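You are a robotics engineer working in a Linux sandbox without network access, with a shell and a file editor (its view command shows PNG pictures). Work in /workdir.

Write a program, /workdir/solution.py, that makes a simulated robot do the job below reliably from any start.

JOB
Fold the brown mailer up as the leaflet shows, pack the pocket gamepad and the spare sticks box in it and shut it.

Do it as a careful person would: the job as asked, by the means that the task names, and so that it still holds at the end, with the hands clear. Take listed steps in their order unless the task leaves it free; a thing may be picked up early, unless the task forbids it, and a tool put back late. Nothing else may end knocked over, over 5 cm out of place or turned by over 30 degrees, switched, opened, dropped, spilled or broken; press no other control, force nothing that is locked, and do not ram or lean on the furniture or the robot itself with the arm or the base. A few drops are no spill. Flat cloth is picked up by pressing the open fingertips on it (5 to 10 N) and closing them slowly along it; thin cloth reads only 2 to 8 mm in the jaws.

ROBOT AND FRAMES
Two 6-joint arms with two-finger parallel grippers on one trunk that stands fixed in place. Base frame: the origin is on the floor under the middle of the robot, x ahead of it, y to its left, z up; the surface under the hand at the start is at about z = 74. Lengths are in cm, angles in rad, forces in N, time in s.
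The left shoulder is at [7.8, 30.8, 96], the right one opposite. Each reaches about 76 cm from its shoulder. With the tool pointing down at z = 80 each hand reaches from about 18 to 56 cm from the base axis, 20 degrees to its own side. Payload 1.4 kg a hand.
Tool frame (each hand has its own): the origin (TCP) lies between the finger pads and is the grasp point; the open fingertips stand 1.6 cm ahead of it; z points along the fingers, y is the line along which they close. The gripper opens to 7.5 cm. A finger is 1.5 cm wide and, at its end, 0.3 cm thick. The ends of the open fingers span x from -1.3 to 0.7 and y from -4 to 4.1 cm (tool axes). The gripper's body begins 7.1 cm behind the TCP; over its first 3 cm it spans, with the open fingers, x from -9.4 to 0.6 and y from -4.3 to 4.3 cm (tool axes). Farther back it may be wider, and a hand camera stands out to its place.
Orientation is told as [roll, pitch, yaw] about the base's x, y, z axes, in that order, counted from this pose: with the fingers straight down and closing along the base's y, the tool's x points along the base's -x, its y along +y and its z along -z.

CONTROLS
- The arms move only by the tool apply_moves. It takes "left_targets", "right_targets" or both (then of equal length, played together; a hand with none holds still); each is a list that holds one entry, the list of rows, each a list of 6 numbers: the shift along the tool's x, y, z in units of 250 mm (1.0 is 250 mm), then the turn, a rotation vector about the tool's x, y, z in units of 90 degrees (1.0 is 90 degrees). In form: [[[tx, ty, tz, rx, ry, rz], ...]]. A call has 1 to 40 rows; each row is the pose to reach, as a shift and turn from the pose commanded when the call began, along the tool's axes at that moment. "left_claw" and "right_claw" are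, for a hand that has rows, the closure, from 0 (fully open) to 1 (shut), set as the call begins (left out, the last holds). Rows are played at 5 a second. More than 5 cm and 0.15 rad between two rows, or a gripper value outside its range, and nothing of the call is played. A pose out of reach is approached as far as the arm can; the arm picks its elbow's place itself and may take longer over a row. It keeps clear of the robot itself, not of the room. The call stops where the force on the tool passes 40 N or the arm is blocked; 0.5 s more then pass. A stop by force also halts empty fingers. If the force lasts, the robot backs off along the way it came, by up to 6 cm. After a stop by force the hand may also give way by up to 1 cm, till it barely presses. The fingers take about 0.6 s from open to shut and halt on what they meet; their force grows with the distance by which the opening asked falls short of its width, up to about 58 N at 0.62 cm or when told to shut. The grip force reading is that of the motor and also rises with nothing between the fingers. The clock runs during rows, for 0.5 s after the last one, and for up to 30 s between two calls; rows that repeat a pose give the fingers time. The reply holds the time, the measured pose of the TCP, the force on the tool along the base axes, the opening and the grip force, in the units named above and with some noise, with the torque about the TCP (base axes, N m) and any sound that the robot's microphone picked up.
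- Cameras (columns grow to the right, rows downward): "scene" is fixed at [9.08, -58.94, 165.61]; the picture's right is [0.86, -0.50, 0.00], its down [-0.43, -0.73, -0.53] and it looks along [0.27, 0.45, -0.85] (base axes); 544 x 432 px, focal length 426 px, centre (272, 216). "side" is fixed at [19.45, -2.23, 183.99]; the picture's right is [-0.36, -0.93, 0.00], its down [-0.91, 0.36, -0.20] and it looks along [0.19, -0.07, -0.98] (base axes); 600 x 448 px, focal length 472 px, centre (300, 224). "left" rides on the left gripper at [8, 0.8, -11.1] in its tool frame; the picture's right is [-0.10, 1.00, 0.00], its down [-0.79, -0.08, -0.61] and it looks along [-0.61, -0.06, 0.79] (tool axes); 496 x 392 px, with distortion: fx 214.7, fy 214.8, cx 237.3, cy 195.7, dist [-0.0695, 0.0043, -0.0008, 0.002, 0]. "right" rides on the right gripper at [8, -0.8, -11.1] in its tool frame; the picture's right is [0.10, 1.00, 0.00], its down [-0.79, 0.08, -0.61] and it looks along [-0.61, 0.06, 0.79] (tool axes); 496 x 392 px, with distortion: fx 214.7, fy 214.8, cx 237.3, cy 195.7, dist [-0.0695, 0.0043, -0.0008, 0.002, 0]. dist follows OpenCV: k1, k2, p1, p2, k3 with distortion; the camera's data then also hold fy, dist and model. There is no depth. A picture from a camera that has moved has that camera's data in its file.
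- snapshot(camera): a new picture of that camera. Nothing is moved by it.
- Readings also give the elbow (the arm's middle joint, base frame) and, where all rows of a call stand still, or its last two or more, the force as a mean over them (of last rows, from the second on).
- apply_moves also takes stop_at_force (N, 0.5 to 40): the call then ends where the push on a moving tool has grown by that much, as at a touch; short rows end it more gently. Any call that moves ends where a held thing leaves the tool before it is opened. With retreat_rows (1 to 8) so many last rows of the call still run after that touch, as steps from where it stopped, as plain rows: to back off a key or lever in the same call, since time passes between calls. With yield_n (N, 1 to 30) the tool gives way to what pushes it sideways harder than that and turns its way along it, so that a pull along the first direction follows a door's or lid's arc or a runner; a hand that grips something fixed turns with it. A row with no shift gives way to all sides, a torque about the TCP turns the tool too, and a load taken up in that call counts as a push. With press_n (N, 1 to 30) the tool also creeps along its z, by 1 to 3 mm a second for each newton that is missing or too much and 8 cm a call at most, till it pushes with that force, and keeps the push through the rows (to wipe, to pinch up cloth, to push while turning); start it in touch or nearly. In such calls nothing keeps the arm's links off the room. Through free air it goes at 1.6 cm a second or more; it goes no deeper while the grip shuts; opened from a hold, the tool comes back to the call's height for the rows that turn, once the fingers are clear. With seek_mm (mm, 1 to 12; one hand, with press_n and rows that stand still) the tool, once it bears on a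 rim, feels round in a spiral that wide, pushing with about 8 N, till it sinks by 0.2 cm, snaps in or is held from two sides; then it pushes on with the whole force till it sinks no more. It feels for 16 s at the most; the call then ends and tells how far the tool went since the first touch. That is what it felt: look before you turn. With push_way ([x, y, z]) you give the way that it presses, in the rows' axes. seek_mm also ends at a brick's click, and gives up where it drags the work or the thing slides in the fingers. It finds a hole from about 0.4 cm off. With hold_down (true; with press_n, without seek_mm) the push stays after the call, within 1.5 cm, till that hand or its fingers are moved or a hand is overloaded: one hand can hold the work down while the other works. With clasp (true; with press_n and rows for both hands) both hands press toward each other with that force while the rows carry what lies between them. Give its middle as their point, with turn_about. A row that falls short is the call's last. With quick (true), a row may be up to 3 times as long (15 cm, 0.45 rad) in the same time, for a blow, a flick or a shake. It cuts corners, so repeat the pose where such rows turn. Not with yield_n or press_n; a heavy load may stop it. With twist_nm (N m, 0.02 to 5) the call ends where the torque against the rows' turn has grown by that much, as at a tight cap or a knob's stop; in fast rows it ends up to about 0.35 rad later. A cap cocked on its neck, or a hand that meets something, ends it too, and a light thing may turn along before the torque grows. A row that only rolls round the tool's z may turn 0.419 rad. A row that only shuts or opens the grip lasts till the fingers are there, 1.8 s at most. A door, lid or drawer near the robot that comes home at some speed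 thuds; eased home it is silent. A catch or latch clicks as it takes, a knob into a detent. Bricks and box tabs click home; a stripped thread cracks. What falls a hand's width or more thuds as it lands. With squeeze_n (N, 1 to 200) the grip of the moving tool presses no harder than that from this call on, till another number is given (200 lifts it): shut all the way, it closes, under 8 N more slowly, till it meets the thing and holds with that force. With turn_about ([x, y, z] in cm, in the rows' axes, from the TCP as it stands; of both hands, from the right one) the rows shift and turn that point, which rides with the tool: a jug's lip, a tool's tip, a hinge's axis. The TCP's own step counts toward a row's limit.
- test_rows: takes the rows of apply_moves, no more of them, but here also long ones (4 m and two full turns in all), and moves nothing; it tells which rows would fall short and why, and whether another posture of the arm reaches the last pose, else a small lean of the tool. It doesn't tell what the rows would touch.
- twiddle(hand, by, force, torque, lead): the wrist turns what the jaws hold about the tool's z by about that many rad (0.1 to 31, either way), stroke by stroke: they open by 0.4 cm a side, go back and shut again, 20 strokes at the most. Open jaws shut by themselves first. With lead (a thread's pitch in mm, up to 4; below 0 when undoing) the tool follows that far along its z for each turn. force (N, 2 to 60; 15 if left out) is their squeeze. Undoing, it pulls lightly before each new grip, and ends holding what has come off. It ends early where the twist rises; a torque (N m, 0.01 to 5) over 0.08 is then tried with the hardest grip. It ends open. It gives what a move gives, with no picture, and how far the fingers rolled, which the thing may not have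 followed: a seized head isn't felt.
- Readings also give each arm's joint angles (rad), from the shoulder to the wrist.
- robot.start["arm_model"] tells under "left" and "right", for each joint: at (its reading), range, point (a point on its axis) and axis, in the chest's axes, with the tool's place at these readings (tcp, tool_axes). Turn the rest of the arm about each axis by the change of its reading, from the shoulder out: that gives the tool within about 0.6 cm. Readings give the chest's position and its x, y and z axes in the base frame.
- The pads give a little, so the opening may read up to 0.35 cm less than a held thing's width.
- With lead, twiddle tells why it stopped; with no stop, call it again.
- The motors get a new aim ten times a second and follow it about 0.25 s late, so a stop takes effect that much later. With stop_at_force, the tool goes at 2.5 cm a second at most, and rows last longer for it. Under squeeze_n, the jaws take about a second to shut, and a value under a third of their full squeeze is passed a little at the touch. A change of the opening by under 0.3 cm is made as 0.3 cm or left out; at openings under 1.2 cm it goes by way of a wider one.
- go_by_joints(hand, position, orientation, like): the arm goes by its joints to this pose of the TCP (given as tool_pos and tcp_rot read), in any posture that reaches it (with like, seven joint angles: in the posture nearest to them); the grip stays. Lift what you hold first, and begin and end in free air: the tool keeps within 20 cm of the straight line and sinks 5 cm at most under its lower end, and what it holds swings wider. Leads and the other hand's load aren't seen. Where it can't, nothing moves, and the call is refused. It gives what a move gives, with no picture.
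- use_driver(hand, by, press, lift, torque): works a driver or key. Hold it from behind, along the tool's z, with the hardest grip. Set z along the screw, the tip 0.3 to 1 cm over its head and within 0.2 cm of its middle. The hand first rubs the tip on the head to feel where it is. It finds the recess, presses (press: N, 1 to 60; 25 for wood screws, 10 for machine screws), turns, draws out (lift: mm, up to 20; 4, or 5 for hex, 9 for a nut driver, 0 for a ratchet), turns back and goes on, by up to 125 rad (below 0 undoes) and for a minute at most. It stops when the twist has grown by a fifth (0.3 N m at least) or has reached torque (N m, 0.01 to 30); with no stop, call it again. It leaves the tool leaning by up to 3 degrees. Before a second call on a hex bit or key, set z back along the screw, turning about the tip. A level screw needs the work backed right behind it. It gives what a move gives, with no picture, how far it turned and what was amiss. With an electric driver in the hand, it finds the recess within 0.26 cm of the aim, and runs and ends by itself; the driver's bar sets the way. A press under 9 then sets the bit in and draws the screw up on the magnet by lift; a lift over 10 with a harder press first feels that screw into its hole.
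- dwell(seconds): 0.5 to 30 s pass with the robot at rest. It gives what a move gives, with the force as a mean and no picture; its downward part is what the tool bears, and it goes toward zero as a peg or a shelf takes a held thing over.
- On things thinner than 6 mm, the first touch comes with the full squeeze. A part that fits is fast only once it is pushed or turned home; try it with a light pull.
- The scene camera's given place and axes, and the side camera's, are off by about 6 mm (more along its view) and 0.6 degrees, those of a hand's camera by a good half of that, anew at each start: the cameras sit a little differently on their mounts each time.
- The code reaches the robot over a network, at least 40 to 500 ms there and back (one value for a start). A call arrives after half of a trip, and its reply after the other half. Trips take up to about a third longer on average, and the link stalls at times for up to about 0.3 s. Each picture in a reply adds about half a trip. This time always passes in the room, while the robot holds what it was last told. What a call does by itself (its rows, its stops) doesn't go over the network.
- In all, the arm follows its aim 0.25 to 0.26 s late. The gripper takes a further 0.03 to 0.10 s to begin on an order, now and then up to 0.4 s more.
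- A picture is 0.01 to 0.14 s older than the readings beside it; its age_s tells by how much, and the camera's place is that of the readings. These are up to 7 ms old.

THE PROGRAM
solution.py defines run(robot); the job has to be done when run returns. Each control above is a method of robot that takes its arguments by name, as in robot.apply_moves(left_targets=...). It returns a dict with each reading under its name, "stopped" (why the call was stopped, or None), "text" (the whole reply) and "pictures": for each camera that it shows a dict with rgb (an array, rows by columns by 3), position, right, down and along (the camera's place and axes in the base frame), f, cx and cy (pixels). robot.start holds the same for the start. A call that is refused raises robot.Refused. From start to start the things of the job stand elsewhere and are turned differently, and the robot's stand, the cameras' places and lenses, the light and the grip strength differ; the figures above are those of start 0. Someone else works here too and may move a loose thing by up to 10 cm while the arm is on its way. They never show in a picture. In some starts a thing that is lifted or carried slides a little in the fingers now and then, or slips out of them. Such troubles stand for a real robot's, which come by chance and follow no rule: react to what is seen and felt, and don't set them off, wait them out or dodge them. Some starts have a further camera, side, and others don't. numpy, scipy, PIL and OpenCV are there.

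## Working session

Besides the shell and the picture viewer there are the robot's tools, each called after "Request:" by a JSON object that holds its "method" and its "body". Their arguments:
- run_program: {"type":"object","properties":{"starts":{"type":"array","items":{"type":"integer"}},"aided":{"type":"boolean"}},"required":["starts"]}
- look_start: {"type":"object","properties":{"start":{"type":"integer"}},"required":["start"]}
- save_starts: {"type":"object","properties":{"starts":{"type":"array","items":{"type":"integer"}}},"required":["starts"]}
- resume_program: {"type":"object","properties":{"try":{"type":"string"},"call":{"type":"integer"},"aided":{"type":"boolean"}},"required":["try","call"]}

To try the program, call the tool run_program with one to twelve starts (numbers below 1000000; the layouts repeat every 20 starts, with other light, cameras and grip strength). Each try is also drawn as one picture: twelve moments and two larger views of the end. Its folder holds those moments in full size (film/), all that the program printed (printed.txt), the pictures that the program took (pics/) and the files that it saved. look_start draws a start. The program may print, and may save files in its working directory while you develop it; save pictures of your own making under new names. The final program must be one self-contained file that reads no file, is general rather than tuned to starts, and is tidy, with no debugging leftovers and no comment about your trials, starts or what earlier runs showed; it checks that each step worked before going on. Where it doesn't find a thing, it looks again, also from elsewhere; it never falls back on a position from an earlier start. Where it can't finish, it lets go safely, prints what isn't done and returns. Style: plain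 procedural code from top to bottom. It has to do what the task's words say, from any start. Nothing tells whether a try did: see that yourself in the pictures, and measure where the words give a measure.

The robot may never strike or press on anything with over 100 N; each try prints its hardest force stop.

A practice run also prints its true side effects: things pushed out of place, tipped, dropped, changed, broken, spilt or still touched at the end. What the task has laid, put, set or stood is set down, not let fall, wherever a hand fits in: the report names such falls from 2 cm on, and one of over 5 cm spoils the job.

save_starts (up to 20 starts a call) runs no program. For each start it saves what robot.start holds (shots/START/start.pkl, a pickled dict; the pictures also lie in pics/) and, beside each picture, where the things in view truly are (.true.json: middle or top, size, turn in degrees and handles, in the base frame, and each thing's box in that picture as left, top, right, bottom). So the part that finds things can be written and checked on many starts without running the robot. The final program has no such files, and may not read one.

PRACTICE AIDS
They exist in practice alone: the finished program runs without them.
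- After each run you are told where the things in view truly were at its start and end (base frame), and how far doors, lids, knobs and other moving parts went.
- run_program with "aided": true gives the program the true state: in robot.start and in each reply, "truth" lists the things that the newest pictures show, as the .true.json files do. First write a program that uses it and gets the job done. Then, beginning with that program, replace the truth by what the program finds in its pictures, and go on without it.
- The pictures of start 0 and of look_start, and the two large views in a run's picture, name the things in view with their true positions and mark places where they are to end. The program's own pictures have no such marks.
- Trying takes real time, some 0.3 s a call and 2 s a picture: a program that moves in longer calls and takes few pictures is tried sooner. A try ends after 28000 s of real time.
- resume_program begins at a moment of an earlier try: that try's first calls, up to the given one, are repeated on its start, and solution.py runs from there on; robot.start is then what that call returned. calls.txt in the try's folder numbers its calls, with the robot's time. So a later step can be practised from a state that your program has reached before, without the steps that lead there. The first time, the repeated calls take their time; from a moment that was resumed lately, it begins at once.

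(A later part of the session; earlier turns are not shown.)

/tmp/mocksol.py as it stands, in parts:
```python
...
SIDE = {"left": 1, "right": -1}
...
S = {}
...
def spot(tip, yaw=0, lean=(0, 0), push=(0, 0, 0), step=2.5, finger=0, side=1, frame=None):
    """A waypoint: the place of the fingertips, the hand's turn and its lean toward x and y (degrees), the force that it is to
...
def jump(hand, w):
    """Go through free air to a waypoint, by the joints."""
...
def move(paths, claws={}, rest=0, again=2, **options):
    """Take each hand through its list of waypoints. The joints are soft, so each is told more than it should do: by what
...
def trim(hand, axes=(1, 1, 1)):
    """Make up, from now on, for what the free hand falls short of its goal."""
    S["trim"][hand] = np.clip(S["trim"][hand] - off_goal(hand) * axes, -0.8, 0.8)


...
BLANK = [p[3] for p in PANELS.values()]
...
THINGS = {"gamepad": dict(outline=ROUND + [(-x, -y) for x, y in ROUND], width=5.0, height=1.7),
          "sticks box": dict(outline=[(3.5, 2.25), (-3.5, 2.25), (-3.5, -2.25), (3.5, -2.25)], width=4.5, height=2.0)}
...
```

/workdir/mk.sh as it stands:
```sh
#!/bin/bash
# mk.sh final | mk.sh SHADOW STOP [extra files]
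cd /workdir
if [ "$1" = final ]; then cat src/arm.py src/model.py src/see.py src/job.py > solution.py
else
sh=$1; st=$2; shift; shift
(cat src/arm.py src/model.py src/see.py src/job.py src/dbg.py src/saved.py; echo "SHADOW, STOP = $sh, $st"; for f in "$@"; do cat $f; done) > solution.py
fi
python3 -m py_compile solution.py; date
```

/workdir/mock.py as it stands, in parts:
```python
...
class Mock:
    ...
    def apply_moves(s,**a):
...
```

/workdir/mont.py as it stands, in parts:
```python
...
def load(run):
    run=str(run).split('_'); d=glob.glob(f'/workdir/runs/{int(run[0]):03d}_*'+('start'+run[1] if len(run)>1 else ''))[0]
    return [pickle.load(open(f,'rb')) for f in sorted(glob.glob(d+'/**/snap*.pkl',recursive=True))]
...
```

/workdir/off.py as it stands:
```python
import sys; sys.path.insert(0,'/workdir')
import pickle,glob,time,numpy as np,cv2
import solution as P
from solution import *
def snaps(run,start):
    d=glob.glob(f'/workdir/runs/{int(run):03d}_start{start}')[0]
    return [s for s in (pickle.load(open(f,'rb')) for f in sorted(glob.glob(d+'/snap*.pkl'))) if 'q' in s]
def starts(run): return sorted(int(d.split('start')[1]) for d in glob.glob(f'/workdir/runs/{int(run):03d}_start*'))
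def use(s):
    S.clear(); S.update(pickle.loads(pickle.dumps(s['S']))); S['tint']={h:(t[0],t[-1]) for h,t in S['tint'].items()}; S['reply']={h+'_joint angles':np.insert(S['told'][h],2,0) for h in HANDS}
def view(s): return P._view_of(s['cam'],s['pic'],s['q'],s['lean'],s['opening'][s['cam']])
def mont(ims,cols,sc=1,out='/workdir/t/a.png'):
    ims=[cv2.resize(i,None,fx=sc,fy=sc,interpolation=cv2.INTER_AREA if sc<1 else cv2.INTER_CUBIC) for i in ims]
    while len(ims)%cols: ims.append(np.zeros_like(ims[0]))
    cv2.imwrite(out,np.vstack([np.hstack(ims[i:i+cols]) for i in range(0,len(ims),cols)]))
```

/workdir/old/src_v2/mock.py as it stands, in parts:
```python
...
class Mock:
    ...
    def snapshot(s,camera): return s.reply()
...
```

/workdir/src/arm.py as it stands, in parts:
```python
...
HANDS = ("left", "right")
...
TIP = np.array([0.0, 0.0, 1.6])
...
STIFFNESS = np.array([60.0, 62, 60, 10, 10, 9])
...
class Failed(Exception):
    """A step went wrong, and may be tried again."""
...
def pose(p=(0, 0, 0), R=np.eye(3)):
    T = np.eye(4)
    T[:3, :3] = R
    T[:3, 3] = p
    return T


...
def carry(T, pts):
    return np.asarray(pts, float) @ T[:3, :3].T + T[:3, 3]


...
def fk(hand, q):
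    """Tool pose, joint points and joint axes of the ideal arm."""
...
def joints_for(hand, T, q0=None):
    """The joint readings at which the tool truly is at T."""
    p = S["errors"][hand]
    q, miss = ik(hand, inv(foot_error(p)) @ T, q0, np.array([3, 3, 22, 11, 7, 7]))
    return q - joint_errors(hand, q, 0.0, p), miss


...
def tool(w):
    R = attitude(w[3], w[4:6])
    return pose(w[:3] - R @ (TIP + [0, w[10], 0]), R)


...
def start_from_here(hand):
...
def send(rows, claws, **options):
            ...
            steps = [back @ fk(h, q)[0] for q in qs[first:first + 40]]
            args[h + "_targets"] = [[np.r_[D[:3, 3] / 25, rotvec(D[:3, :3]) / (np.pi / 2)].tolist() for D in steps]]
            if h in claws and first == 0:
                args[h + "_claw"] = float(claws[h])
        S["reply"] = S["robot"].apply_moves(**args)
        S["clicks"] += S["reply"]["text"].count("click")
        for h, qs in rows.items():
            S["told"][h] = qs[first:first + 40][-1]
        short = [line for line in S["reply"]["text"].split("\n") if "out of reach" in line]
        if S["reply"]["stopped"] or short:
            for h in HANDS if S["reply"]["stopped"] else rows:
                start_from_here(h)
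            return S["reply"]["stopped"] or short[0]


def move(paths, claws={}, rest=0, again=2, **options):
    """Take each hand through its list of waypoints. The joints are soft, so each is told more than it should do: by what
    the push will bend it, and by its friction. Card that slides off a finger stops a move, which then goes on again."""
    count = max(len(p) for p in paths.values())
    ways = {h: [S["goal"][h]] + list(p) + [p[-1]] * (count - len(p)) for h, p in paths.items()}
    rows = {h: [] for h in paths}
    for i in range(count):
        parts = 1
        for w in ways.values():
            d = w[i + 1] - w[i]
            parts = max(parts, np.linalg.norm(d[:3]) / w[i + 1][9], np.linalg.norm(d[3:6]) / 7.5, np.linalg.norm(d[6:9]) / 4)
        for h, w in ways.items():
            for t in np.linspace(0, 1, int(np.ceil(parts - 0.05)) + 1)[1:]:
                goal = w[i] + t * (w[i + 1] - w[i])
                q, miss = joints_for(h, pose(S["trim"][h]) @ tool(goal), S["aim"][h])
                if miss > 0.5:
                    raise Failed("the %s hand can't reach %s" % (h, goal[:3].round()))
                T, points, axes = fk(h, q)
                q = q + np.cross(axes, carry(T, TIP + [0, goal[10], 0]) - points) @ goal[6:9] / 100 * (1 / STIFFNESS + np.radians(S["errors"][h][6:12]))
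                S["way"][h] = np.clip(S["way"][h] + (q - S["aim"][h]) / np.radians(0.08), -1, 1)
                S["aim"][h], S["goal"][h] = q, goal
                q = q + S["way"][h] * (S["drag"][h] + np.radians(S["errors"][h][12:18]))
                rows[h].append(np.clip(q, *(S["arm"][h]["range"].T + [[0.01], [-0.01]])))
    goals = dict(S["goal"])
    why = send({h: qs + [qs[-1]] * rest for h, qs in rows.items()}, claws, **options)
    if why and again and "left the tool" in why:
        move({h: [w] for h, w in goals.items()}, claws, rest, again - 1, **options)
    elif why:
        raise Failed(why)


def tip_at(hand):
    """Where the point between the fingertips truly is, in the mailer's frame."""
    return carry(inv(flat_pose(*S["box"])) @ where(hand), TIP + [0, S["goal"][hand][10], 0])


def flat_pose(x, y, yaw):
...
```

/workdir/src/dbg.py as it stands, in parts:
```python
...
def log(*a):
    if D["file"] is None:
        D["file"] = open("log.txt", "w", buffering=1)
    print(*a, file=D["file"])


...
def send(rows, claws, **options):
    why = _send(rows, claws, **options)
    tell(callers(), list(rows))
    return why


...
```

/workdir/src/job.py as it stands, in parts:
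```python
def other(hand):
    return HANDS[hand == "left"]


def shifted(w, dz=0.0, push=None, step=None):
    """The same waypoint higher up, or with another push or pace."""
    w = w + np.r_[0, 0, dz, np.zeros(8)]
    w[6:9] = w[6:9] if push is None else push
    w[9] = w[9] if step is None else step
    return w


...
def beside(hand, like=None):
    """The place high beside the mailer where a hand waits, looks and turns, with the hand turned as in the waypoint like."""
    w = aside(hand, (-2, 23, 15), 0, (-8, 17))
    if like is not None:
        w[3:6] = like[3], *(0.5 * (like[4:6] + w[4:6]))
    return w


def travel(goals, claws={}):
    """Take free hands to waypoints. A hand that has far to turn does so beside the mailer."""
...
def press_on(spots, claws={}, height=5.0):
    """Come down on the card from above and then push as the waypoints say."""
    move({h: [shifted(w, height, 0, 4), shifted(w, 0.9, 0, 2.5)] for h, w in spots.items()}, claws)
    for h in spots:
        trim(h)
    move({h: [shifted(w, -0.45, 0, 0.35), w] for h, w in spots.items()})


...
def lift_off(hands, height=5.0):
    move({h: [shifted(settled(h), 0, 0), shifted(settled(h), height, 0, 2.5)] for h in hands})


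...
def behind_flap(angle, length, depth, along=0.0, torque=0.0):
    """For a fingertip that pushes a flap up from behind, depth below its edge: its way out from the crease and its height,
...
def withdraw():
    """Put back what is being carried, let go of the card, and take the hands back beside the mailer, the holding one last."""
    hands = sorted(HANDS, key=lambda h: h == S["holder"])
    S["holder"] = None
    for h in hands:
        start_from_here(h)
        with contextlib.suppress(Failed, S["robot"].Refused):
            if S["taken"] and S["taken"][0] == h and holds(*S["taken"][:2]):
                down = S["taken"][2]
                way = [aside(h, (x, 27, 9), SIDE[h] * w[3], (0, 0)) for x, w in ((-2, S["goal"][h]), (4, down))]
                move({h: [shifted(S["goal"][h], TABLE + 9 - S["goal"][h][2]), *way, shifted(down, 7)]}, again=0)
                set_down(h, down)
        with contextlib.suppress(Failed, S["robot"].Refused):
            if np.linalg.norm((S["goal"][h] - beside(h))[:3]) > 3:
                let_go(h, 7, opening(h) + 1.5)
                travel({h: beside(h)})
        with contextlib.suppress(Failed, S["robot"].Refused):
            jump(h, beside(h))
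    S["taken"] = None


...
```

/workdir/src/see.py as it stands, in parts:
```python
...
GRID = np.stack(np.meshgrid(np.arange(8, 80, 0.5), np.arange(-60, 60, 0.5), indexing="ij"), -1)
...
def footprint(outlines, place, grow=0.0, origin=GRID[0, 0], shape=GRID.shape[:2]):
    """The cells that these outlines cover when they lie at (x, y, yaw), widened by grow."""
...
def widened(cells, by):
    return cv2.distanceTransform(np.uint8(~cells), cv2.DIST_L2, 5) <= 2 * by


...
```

```bash
cd /workdir && for s in 13 10; do echo "== $s"; sed -n '/STAGE 12/,/STAGE 14/p' runs/059_start$s/log.txt | grep "latch_side\|raise_side:1089\|gather_side" | cut -c1-250 | head -26; done; grep -h -i "click" runs/0[45]*/printed.txt runs/059*/log.txt | cut -c1-220 | head -20
```

```text
== 13
243 450 raise_side:1089<fold_side:1124  backL=90 frontL=90 innerL=15 outerL=90 topL=71 | l(-3.1,6.2,7.1) off(-0.1,0.2,-0.4) F(-2,1,4) w5.21 
244 452 latch_side:1106<fold_side:1125  topL=76 | l(-3.2,6.6,6.8) off(-0.2,-0.3,-0.1) F(-0,-2,5) w3.92 
245 453 latch_side:1107<fold_side:1125  topL=82 | l(-3.0,7.2,6.7) off(-0.0,-0.6,-0.0) F(2,-2,4) w2.76 
246 455 latch_side:1108<fold_side:1125  innerL=66 outerL=89 topL=91 | l(-3.4,6.9,2.6) off(-0.5,-0.7,-0.2) F(-3,2,3) w2.73 
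247 457 latch_side:1109<fold_side:1125  back=88 innerL=107 lid=3 topL=73 | l(-3.5,9.2,2.8) off(-0.5,-0.3,-0.0) F(1,-1,-1) w0.88 
248 458 latch_side:1111<fold_side:1125   | l(-3.4,9.0,2.7) off(-0.5,-0.4,-0.1) F(-1,-1,12) w0.91 
249 460 latch_side:1111<fold_side:1125  front=86 innerL=100 topL=80 | l(-3.5,9.0,2.5) off(-0.5,-0.5,-0.3) F(1,-1,15) w0.94 heard: click, click 
250 461 let_go:717<latch_side:1114   | l(-3.5,9.1,2.4) off(-0.2,0.0,-0.4) F(3,-1,-2) w1.33 
251 462 let_go:718<latch_side:1114   | l(-3.1,8.8,2.9) off(0.2,-0.3,0.1) F(-0,1,-2) w3.04 
252 464 let_go:719<latch_side:1114   | l(-5.4,8.9,9.6) off(-0.1,-0.1,0.0) F(3,-2,-2) w3.04 
279 504 raise_side:1089<fold_side:1124  backR=90 frontR=90 innerR=12 outerR=90 topR=72 | r(-2.9,-6.3,7.2) off(0.0,-0.4,-0.3) F(1,-1,4) w5.21 
280 505 latch_side:1106<fold_side:1125  outerR=82 topR=93 | r(-3.0,-7.2,6.5) off(0.0,-0.3,-0.4) F(-1,0,4) w3.92 
281 506 latch_side:1107<fold_side:1125  innerR=14 topR=92 | r(-2.9,-7.8,6.4) off(0.1,0.0,-0.3) F(3,3,1) w2.76 
282 509 latch_side:1108<fold_side:1125  front=88 innerR=55 outerR=89 topR=98 | r(-3.0,-6.8,3.0) off(0.1,0.8,0.2) F(-3,-1,3) w2.73 
283 511 latch_side:1109<fold_side:1125  innerR=104 topR=76 | r(-3.1,-9.1,3.1) off(-0.0,0.4,0.3) F(3,4,-1) w0.88 
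284 512 latch_side:1111<fold_side:1125  innerR=101 topR=79 | r(-3.0,-9.0,3.2) off(0.0,0.5,0.4) F(-0,1,12) w0.94 
285 514 latch_side:1111<fold_side:1125  innerR=99 topR=81 | r(-3.0,-9.0,2.9) off(-0.0,0.5,0.1) F(0,1,16) w0.94 heard: click, click 
286 515 let_go:717<latch_side:1114  innerR=97 topR=82 | r(-3.2,-9.1,2.3) off(-0.2,0.0,-0.5) F(-0,-1,-2) w1.23 
287 516 let_go:718<latch_side:1114   | r(-2.9,-8.8,2.9) off(0.2,0.2,0.1) F(0,-0,-2) w3.04 
288 518 let_go:719<latch_side:1114   | r(-5.1,-9.2,9.6) off(-0.1,-0.1,0.1) F(0,-1,-3) w3.04 
== 10
244 416 raise_side:1089<fold_side:1124  backL=90 front=81 frontL=90 innerL=27 outerL=90 topL=60 | l(-3.1,6.5,7.2) off(-0.1,0.5,-0.3) F(1,3,4) w5.18 
245 417 latch_side:1106<fold_side:1125  frontL=88 innerL=23 outerL=85 topL=80 | l(-3.1,7.1,6.6) off(-0.1,0.2,-0.3) F(1,-1,4) w3.91 
246 418 latch_side:1107<fold_side:1125  innerL=32 topL=78 | l(-3.0,7.5,6.4) off(0.0,-0.3,-0.3) F(2,-3,4) w2.79 
247 420 latch_side:1108<fold_side:1125  innerL=58 outerL=88 topL=81 | l(-3.0,8.4,4.5) off(0.0,0.0,0.0) F(-0,0,-0) w2.76 stopped in row 4 (left hand): the held thing left the tool; the commanded pose is now the measured one
248 421 latch_side:1108<fold_side:1125  front=83 innerL=77 topL=82 | l(-2.9,7.2,2.5) off(0.1,-0.4,-0.3) F(-1,1,2) w2.73 r(6.0,-8.4,11.4) off(0.5,-0.6,-0.1) F(-0,-4,14) w0.22 
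249 423 latch_side:1109<fold_side:1125  innerL=113 outerL=90 topL=67 | l(-2.9,9.2,2.5) off(0.1,-0.3,-0.3) F(2,-3,-2) w0.84 
250 424 latch_side:1111<fold_side:1125   | l(-2.8,9.1,2.6) off(0.2,-0.3,-0.2) F(2,-2,11) w0.90 
251 426 latch_side:1111<fold_side:1125  innerL=106 topL=74 | l(-2.7,9.2,2.4) off(0.2,-0.3,-0.4) F(1,-2,14) w0.93 
252 427 latch_side:1111<fold_side:1125   | l(-2.9,9.3,1.9) off(0.1,-0.1,-0.9) F(2,-3,14) w0.93 
253 428 let_go:717<latch_side:1114 BOX(35.3,5.5,-1.0,0.0) err(0.2,0.2,0.6) innerL=105 | l(-3.3,9.3,2.3) off(-0.3,-0.1,-0.5) F(-1,0,-2) w1.33 
254 430 let_go:718<latch_side:1114   | l(-3.0,9.2,2.6) off(-0.0,-0.1,-0.2) F(0,-2,-2) w3.01 
255 431 let_go:719<latch_side:1114   | l(-5.1,9.6,9.3) off(-0.2,0.3,-0.2) F(2,-0,-2) w3.01 
259 435 travel:693<gather_side:1096   | l(-3.4,14.8,9.7) off(-0.4,0.3,-0.3) F(-2,0,2) w5.21 
260 438 gather_side:1098<fold_side:1120   | l(-3.6,6.5,6.7) off(-0.6,0.5,-0.8) F(1,0,-0) w5.21 
261 439 latch_side:1106<fold_side:1125   | l(-3.9,7.9,5.6) off(-0.8,1.0,-1.3) F(-1,-1,2) w3.91 
262 440 latch_side:1107<fold_side:1125   | l(-3.9,8.7,5.3) off(-0.9,0.9,-1.4) F(-0,-1,0) w2.73 
263 442 latch_side:1108<fold_side:1125  topL=75 | l(-3.4,8.1,2.3) off(-0.4,0.6,-0.5) F(-2,1,0) w2.73 
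264 444 latch_side:1109<fold_side:1125  frontL=90 innerL=107 lid=7 topL=74 | l(-3.4,9.6,2.4) off(-0.4,0.1,-0.4) F(2,-2,1) w0.84 
265 446 latch_side:1111<fold_side:1125  back=84 | l(-3.3,9.6,2.4) off(-0.3,0.1,-0.4) F(-1,-0,10) w0.90 
266 447 latch_side:1111<fold_side:1125  innerL=105 topL=76 | l(-3.3,9.6,2.3) off(-0.3,0.1,-0.5) F(1,-1,12) w0.93 
267 449 latch_side:1111<fold_side:1125  innerL=103 topL=78 | l(-3.4,9.6,1.8) off(-0.4,0.2,-1.0) F(1,-1,13) w0.93 
268 450 let_go:717<latch_side:1114 BOX(35.3,5.7,-2.0,2.0) err(0.0,-0.2,1.0) topL=76 | l(-3.4,9.6,2.4) off(-0.1,0.1,-0.4) F(-0,-0,-4) w1.33 
269 451 let_go:718<latch_side:1114   | l(-3.0,9.3,3.0) off(0.4,-0.3,0.2) F(-0,0,-2) w3.01 
270 452 let_go:719<latch_side:1114   | l(-5.2,9.4,9.6) off(0.1,-0.2,0.1) F(0,2,-2) w3.01 
274 456 travel:693<gather_side:1096   | l(-3.0,15.1,9.7) off(-0.0,0.6,-0.3) F(2,1,1) w5.21 
275 459 gather_side:1098<fold_side:1120   | l(-3.9,6.1,6.8) off(-0.9,0.1,-0.7) F(-0,1,-2) w5.21 
press t=486 (38.0,-2.3,5.0,0.0) back=88 backL=85 front=88 frontR=90 innerL=20 innerR=96 outerR=90 topR=83 wingL=7 | r(-1.2,-9.2,6.8) off(0.0,0.2,0.2) F(1,1,8) heard: click, click
['heard: click, click']
drag 8 8 f+(-3.50,-9.22,2.30) f-(-3.50,-10.14,2.30) t=420 (36.2,-1.6,4.0,0.0) backL=88 backR=90 front=87 frontR=90 innerL=63 innerR=100 lid=3 outerR=90 topL=54 topR=81 | r(-3.5,-9.7,2.3) off(-0.5,-0.3,-0.1) F(0,-0,13) w0
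drag f+(-3.03,8.97,2.64) f-(-3.04,8.05,2.67) t=353 (36.0,-1.7,4.0,0.0) back=88 backL=90 backR=91 front=86 frontL=90 innerL=99 lid=3 outerL=90 topL=81 | l(-3.0,8.5,2.7) off(0.0,-0.9,-0.1) F(2,-2,16) w0.92 g11 heard: click
drag f+(-3.13,-9.34,2.64) f-(-3.14,-10.26,2.64) t=410 (36.3,-1.1,4.0,0.0) backL=90 backR=90 front=89 frontR=90 innerL=93 innerR=99 lid=2 outerL=90 outerR=90 topL=86 topR=81 | r(-3.1,-9.8,2.6) off(-0.1,-0.4,-0.2) F(1,1,16
249 460 latch_side:1111<fold_side:1125  front=86 innerL=100 topL=80 | l(-3.5,9.0,2.5) off(-0.5,-0.5,-0.3) F(1,-1,15) w0.94 heard: click, click 
285 514 latch_side:1111<fold_side:1125  innerR=99 topR=81 | r(-3.0,-9.0,2.9) off(-0.0,0.5,0.1) F(0,1,16) w0.94 heard: click, click 
```

```bash
cd /workdir && cat > t/x1.py <<'EOF'


def raise_front(hand):
    def at(angle, along=0.0, torque=0.0, clear=0.0, step=2.0):
        out, up, push_out, push_up = behind_flap(angle, 6.3, 1.8, along, torque)
        return spot((-5.66 - out - clear - 0.2, 2.6, up + 0.3), -90, (0, 32), (-push_out, 0, push_up), step, side=SIDE[hand])

    R = S["robot"]
    jump("left", spot((-6, 8, 9), 0, (0, 0)))
    log("A", S["reply"]["left_tool_pos"])
    r = R.apply_moves(left_targets=[[[k * 2 / 25, 0, 0, 0, 0, 0] for k in range(1, 6)]])
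    log("B", r["left_tool_pos"], r["text"][:600])
    r = R.apply_moves(left_targets=[[[-k * 2 / 25, 0, 0, 0, 0, 0] for k in range(1, 6)]])
    log("C", r["left_tool_pos"])
    jump("left", beside("left"))
    holder, start = other(hand), S["angles"]["front"] - 1
    clear = {holder: spot((0, 16, 10), -90, (0, 30), side=SIDE[holder]), hand: spot((-8, 14, 10), -90, (0, 30), side=SIDE[hand])}
    travel(clear, {holder: 1, hand: 1})
    press_on({holder: spot((2.5, 4, 0.3), -90, (-3, 38), (0, 0, -16), side=SIDE[holder])})
    move({hand: [shifted(at(start, clear=1.0), 6), shifted(at(start, clear=1.0), 1.5)]})
    trim(hand)
    move({hand: [at(start, clear=1.0, step=0.7), at(start, step=0.5)]})
    course = [(22, 3.5, 6, 0.5), (35, 3.5, 13, 0.7), (50, 2.5, 19, 0.8), *[(a, 0, 19, 1.2) for a in (70, 90, 110, 125)], (142, 0, 24, 1.2)]
    move({hand: [at(start, 3.5 * (start < 45))]})
    for a, along, torque, step in course:
        move({hand: [at(a, along, torque, step=step)]})
    move({hand: [at(150, 0, 46, step=1.2)]}, rest=15)
    R.snapshot(camera="scene")
    move({hand: [at(145, 0, 22), at(125, 0, 11), at(105, 0, 4), at(88), at(80, clear=1.0), shifted(at(80, clear=1.0), 6)]})
    lift_off([holder], 9)
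    travel(clear)
EOF
./mk.sh 1 8 t/x1.py
```

```text
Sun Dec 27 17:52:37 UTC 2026
```

Request:
{"method": "resume_program", "body": {"try": "059_start13", "call": 140, "aided": true}}

```text
start 13: the program ran to its end; ended at 275 s after 34 calls; force stops 0; side effects: none; picture: runs/061_start13/film.png
truly, at the start (base frame, cm): brown mailer middle [40.9, 4.9, 74.1], turned -94.0 degrees; pocket gamepad middle [54.0, 25.6, 74.8], turned 118.0 degrees; brown mailer inside top [41.3, 4.9, 74.3], turned -94.0 degrees; spare sticks box middle [54.8, -21.9, 75.0], turned -82.0 degrees; brown mailer left inner wall middle [42.4, 24.7, 74.1], turned to 0.0 degrees (shut 90.0, open 0.0); battery cell middle [56.3, -44.4, 74.9], turned -90.0 degrees; brown mailer left front ear middle [33.2, 17.5, 74.1], turned to -0.0 degrees (shut 90.0, open 0.0); brown mailer left wall top middle [42.2, 21.3, 74.1], turned to 0.0 degrees (shut 90.0, open 0.0); brown mailer left outer wall middle [41.9, 17.8, 74.1], turned to -0.0 degrees (shut 90.0, open 0.0); battery cell middle [60.3, -44.4, 74.9], turned -90.0 degrees; brown mailer right inner wall middle [39.4, -15.0, 74.1], turned to 0.0 degrees (shut 90.0, open 0.0); inner parts tray middle [61.5, -44.4, 74.4], turned -90.0 degrees; lower shell middle [58.0, -62.0, 75.8], turned -90.0 degrees; brown mailer right wall top middle [39.6, -11.6, 74.1], turned to 0.0 degrees (shut 90.0, open 0.0); speaker middle [63.7, -44.4, 74.9], turned -90.0 degrees
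truly, at the end (base frame, cm): brown mailer middle [36.9, 1.1, 74.1], turned -91.0 degrees; pocket gamepad middle [54.0, 25.6, 74.8], turned 118.0 degrees; brown mailer inside top [37.3, 1.1, 74.3], turned -91.0 degrees; spare sticks box middle [54.8, -21.9, 75.0], turned -82.0 degrees; brown mailer right inner wall middle [36.4, -18.8, 74.2], turned to -0.1 degrees (shut 90.0, open 0.0); brown mailer left inner wall middle [37.3, 21.0, 74.2], turned to 0.0 degrees (shut 90.0, open 0.0); brown mailer right wall top middle [36.5, -15.4, 74.2], turned to 0.3 degrees (shut 90.0, open 0.0); brown mailer right front ear middle [30.2, -10.7, 77.1], turned to -6.2 degrees (shut 90.0, open 0.0); brown mailer left wall top middle [37.3, 17.6, 74.2], turned to 0.4 degrees (shut 90.0, open 0.0); brown mailer left front ear middle [30.8, 13.2, 77.1], turned to -6.2 degrees (shut 90.0, open 0.0); brown mailer right outer wall middle [36.6, -11.9, 74.2], turned to 0.0 degrees (shut 90.0, open 0.0); brown mailer left outer wall middle [37.2, 14.1, 74.2], turned to 0.1 degrees (shut 90.0, open 0.0); brown mailer right back ear middle [44.5, -11.1, 76.1], turned to 0.0 degrees (shut 90.0, open 0.0); brown mailer left back ear middle [45.1, 12.9, 76.1], turned to 1.1 degrees (shut 90.0, open 0.0); brown mailer right lid wing middle [51.3, -10.3, 81.7], turned to 0.0 degrees (shut 90.0, open 0.0); brown mailer left lid wing middle [51.8, 11.8, 81.8], turned to 1.2 degrees (shut 90.0, open 0.0)
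truly, parts that move: brown mailer left inner wall turns from 90 (shut) to 0 (open) degrees: 0 at the start, 0 to 0 on the way, 0 at the end; brown mailer left front ear turns from 90 (shut) to 0 (open) degrees: -0 at the start, -19.9 to 0.1 on the way, -6.2 at the end; brown mailer left wall top turns from 90 (shut) to 0 (open) degrees: 0 at the start, 0 to 0.5 on the way, 0.4 at the end; brown mailer left outer wall turns from 90 (shut) to 0 (open) degrees: -0 at the start, -0 to 0.4 on the way, 0.1 at the end; brown mailer right inner wall turns from 90 (shut) to 0 (open) degrees: 0 at the start, -0.1 to 0 on the way, -0.1 at the end; brown mailer right wall top turns from 90 (shut) to 0 (open) degrees: 0 at the start, 0 to 0.3 on the way, 0.3 at the end; brown mailer right outer wall turns from 90 (shut) to 0 (open) degrees: 0.4 at the start, 0 to 0.4 on the way, 0 at the end; brown mailer left back ear turns from 90 (shut) to 0 (open) degrees: 1.1 at the start, 1.1 to 1.1 on the way, 1.1 at the end
The job isn't done: stop
```

```bash
cd /workdir && cat runs/061_start13/log.txt | cut -c1-420 | grep -v "withdraw"
```

```text
2 225 travel:693<look:757 BOX(36.3,0.7,1.0,0.0) err(-0.1,0.0,0.1) GAM(54.0,25.6,74.8,118.0,0.0) STI(54.8,-21.9,75.0,-82.0,0.0)  | l(-1.7,21.6,14.4) off(-0.1,-0.4,-0.6) F(-4,-0,-0) w7.49 r(-1.7,-22.9,15.1) off(-0.3,0.0,0.1) F(-4,1,0) w0.00 
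  LOOK [0, 1] share 0.98 box (36.1,0.7,1.1) err (-0.16,-0.03,0.13) back=41/-99 front=15/-99
STAGE 8 fold the front wall up call 5
  TRY 1
A [29.75, 7.65, 84.96]
B [19.7, 7.67, 84.54] time_s: 229.8
left_tool_pos: [19.7, 7.67, 84.54]
left_tcp_rot: [-0.054, 0.021, 0.026]
left_contact_force: [3.3, -2.8, -1.0]
left_torque: [-0.01, 0.07, -0.05]
left_opening: 7.49
left_grip_force: 0.0
left_joint angles: [0.857, 0.176, 0.0, 2.199, 0.737, 1.52, 0.885]
left_elbow: [10.4, 25.0, 122.0]
right_tool_pos: [34.74, -22.81, 90.36]
right_tcp_rot: [0.271, -0.078, -0.033]
right_contact_force: [-2.7, 0.5, -0.4]
right_torque: [0.0, -0.02, 0.0]
right_opening: 0.0
right_grip_force: 40.6
right_joint angles: [0.084, 0.192, 0.0, 1.936, 0.902, 1.311, 0.119]
right_elbow: [13.01, -29.39, 121.9]
left join
C [29.47, 7.66, 84.78]
10 237 travel:693<raise_front:1505  front=17 | r(-0.1,-16.1,10.1) off(-0.1,-0.1,0.1) F(-3,-1,0) w0.00 l(-7.8,14.0,10.1) off(0.2,0.0,0.1) F(5,-1,0) w0.00 
11 239 press_on:698<raise_front:1506  back=40 | r(2.1,-3.7,1.5) off(-0.4,0.3,0.3) F(1,1,2) w0.00 
12 241 press_on:701<raise_front:1506   | r(2.5,-4.0,0.6) off(-0.0,0.0,0.3) F(-3,-2,25) w0.00 
13 244 raise_front:1507<do_job:1276   | l(-13.7,2.8,1.9) off(-0.3,0.1,-0.3) F(0,0,2) w0.00 
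14 246 raise_front:1509<do_job:1276   | l(-12.2,2.5,0.8) off(0.2,-0.1,0.1) F(-3,2,2) w0.00 
15 247 raise_front:1511<do_job:1276   | l(-11.7,2.5,0.9) off(0.7,-0.1,0.3) F(-3,0,-3) w0.00 
16 248 raise_front:1513<do_job:1276  front=22 | l(-11.5,2.5,1.4) off(0.7,-0.1,0.4) F(-4,-0,-3) w0.00 
17 249 raise_front:1513<do_job:1276  front=34 | l(-10.9,2.5,2.6) off(0.6,-0.0,0.3) F(-3,0,-4) w0.00 
18 250 raise_front:1513<do_job:1276 BOX(36.7,1.0,-1.0,0.0) err(-0.6,-0.3,2.1) front=44 | l(-10.0,2.9,3.5) off(0.4,0.3,0.0) F(-5,0,-2) w0.00 
19 252 raise_front:1513<do_job:1276  front=59 | l(-8.5,2.9,4.7) off(-0.1,0.3,0.1) F(-5,2,-3) w0.00 
20 253 raise_front:1513<do_job:1276  front=92 | l(-5.2,2.8,5.6) off(1.1,0.2,0.7) F(-6,2,1) w0.00 
21 254 raise_front:1513<do_job:1276  front=110 | l(-3.4,2.6,5.1) off(1.2,0.1,0.4) F(-6,2,2) w0.00 
22 255 raise_front:1513<do_job:1276  front=123 | l(-2.4,2.5,4.6) off(1.1,-0.0,0.4) F(-4,0,2) w0.00 
23 256 raise_front:1513<do_job:1276  front=135 frontL=-2 frontR=-2 | l(-1.9,2.7,3.6) off(0.6,0.1,0.3) F(-5,1,7) w0.00 
24 260 raise_front:1514<do_job:1276  front=144 frontL=-20 frontR=-20 | l(-1.6,2.8,3.1) off(0.6,0.2,0.2) F(-7,1,12) w0.00 
26 263 raise_front:1516<do_job:1276  front=82 frontL=-6 frontR=-6 | l(-8.2,2.4,11.3) off(0.2,-0.2,0.4) F(0,-1,-2) w0.00 
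27 265 lift_off:710<raise_front:1517   | r(2.5,-3.9,9.5) off(-0.1,-0.1,0.2) F(-1,1,-2) w0.00 
28 267 travel:693<raise_front:1518   | r(-0.2,-16.0,10.3) off(-0.2,-0.0,0.3) F(0,1,-0) w0.00 l(-8.2,13.9,10.3) off(-0.2,-0.1,0.3) F(3,-2,0) w0.00 
29 271 travel:693<look:757   | l(-1.6,22.0,14.8) off(-0.1,-0.1,-0.2) F(3,-0,1) w0.00 r(-1.7,-22.8,15.1) off(-0.2,0.2,0.1) F(1,0,0) w0.00 
  LOOK [2, 3] share 0.99 box (36.9,1.1,-0.8) err (-0.01,0.01,0.24) back=41/40 front=80/82
END 274.9
```

```bash
cd /workdir && cat > t/c7.py <<'EOF'
import sys; sys.path.insert(0,'/workdir')
from off import *
ims=[]
for n in starts(59):
    d=f'/workdir/runs/059_start{n}'
    st=pickle.load(open(d+'/state_1.pkl','rb')); s=snaps(59,n)[17]
    S.clear(); S.update(st)
    near,work,busy=st['places']
    im=np.zeros(GRID.shape[:2]+(3,),np.uint8)+40
    im[S['mat']]=(90,90,90); im[S['table']]=(130,130,130); im[S['free']]=(200,150,90)
    im[busy]=im[busy]*0.6+np.array([0,0,90])
    for k,v in s['things'].items(): im[footprint([THINGS[k]['outline']],v[[0,1,3]])]=(0,255,0) if k=='gamepad' else (255,0,0)
    for sg in (1,-1):
        r=np.linalg.norm(GRID-(6,30*sg),axis=-1); im[(abs(r-47)<0.3)]=255
    b=footprint(BLANK,S['box']); im[b&widened(~b,0.5)]=(0,255,255)
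    im=cv2.resize(im[::-1,::-1],None,fx=2,fy=2,interpolation=cv2.INTER_NEAREST)
    cv2.putText(im,f'{n} near {near[0]:.0f} y {near[1]:.1f}',(5,20),0,0.6,(255,255,255),2); ims.append(im)
mont(ims,3)
EOF
python3 t/c7.py
```

```text
(no output)
```

View /workdir/t/a.png

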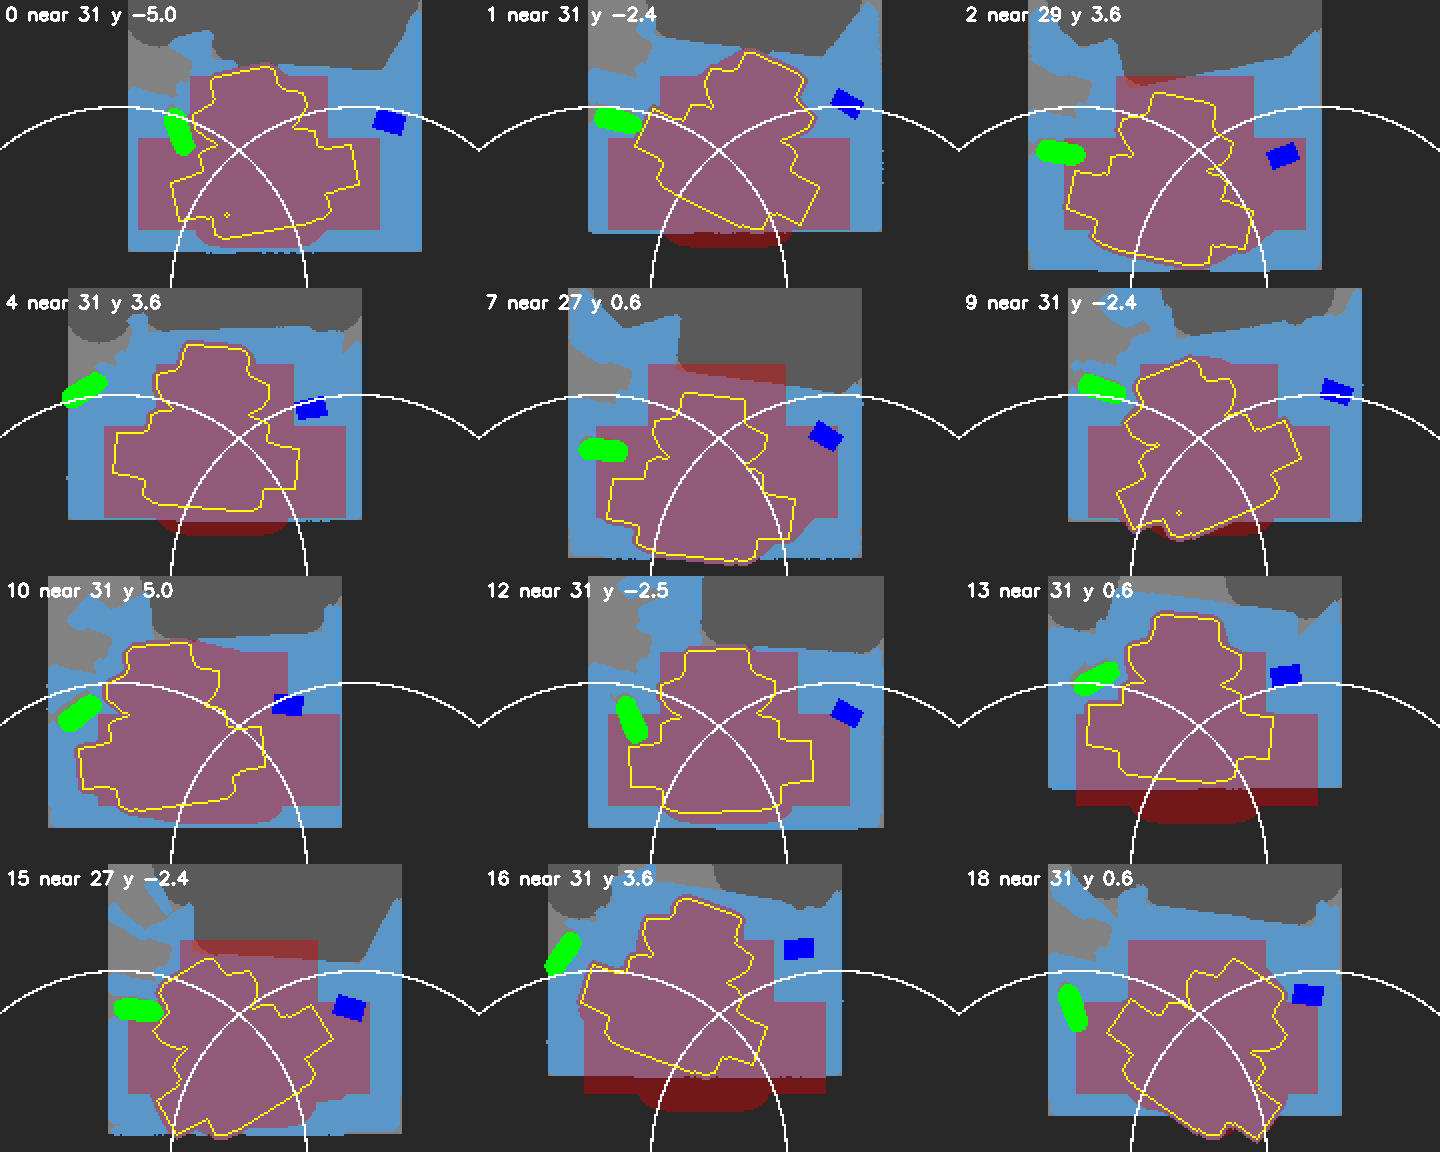

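```bash
cd /workdir && sed -n '139,150p' runs/061_start13/calls.txt | cut -c1-150; cp -r src old/src_v3 && python3 - <<'EOF'
import re
def sub(f,a,b,n=1):
    s=open(f).read(); assert s.count(a)>=1,(f,a); open(f,'w').write(s.replace(a,b) if n==0 else s.replace(a,b,n))
A,J,E='src/arm.py','src/job.py','src/see.py'
# move: plan on copies
s=open(A).read()
i=s.index('    rows = {h: [] for h in paths}\n    for i in range(count):'); j=s.index('def tip_at(')
s=s[:i]+'''    rows = {h: [] for h in paths}
    aims, senses = dict(S["aim"]), dict(S["way"])
    for i in range(count):
        parts = 1
        for w in ways.values():
            d = w[i + 1] - w[i]
            parts = max(parts, np.linalg.norm(d[:3]) / w[i + 1][9], np.linalg.norm(d[3:6]) / 7.5, np.linalg.norm(d[6:9]) / 4)
        for h, w in ways.items():
            for t in np.linspace(0, 1, int(np.ceil(parts - 0.05)) + 1)[1:]:
                goal = w[i] + t * (w[i + 1] - w[i])
                q, miss = joints_for(h, pose(S["trim"][h]) @ tool(goal), aims[h])
                if miss > 0.5:
                    raise Failed("the %s hand can't reach %s" % (h, goal[:3].round()))
                T, points, axes = fk(h, q)
                torques = np.cross(axes, carry(T, TIP + [0, goal[10], 0]) - points) @ goal[6:9] / 100
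                q = q + torques * (1 / STIFFNESS + np.radians(S["errors"][h][6:12]))
                aims[h], senses[h] = q, np.clip(senses[h] + (q - aims[h]) / np.radians(0.08), -1, 1)
                q = q + senses[h] * (S["drag"][h] + np.radians(S["errors"][h][12:18]))
                rows[h].append(np.clip(q, *(S["arm"][h]["range"].T + [[0.01], [-0.01]])))
    goals = {h: w[-1] for h, w in ways.items()}
    before = dict(S["goal"])
    why = send({h: qs + [qs[-1]] * rest for h, qs in rows.items()}, claws, **options)
    if not S["reply"]["stopped"]:
        S.update(aim=aims, way=senses, goal={**before, **goals})
    if why and again and "left the tool" in why:
        move({h: [w] for h, w in {**before, **goals}.items()}, claws, rest, again - 1, **options)
    elif why:
        raise Failed(why)


'''+s[j:]
open(A,'w').write(s)
sub(A,'''        short = [line for line in S["reply"]["text"].split("\\n") if "out of reach" in line]
        if S["reply"]["stopped"] or short:
            for h in HANDS if S["reply"]["stopped"] else rows:
                start_from_here(h)
            return S["reply"]["stopped"] or short[0]
''','''        if S["reply"]["stopped"]:
            for h in HANDS:
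                start_from_here(h)
            return S["reply"]["stopped"]
''')
sub(J,'''        start_from_here(h)
        with contextlib''','''        with contextlib''')
EOF
grep -n "tell(callers" src/dbg.py
```

```text
139 222.2 s snapshot
140 222.5 s snapshot
141 223.8 s dwell
142 224.8 s apply_moves
143 226.0 s dwell
144 226.2 s snapshot
145 226.6 s snapshot
146 228.1 s go_by_joints
147 229.8 s apply_moves
148 231.5 s apply_moves
149 232.7 s go_by_joints
150 237.1 s apply_moves
81:    tell(callers(), list(rows))
```

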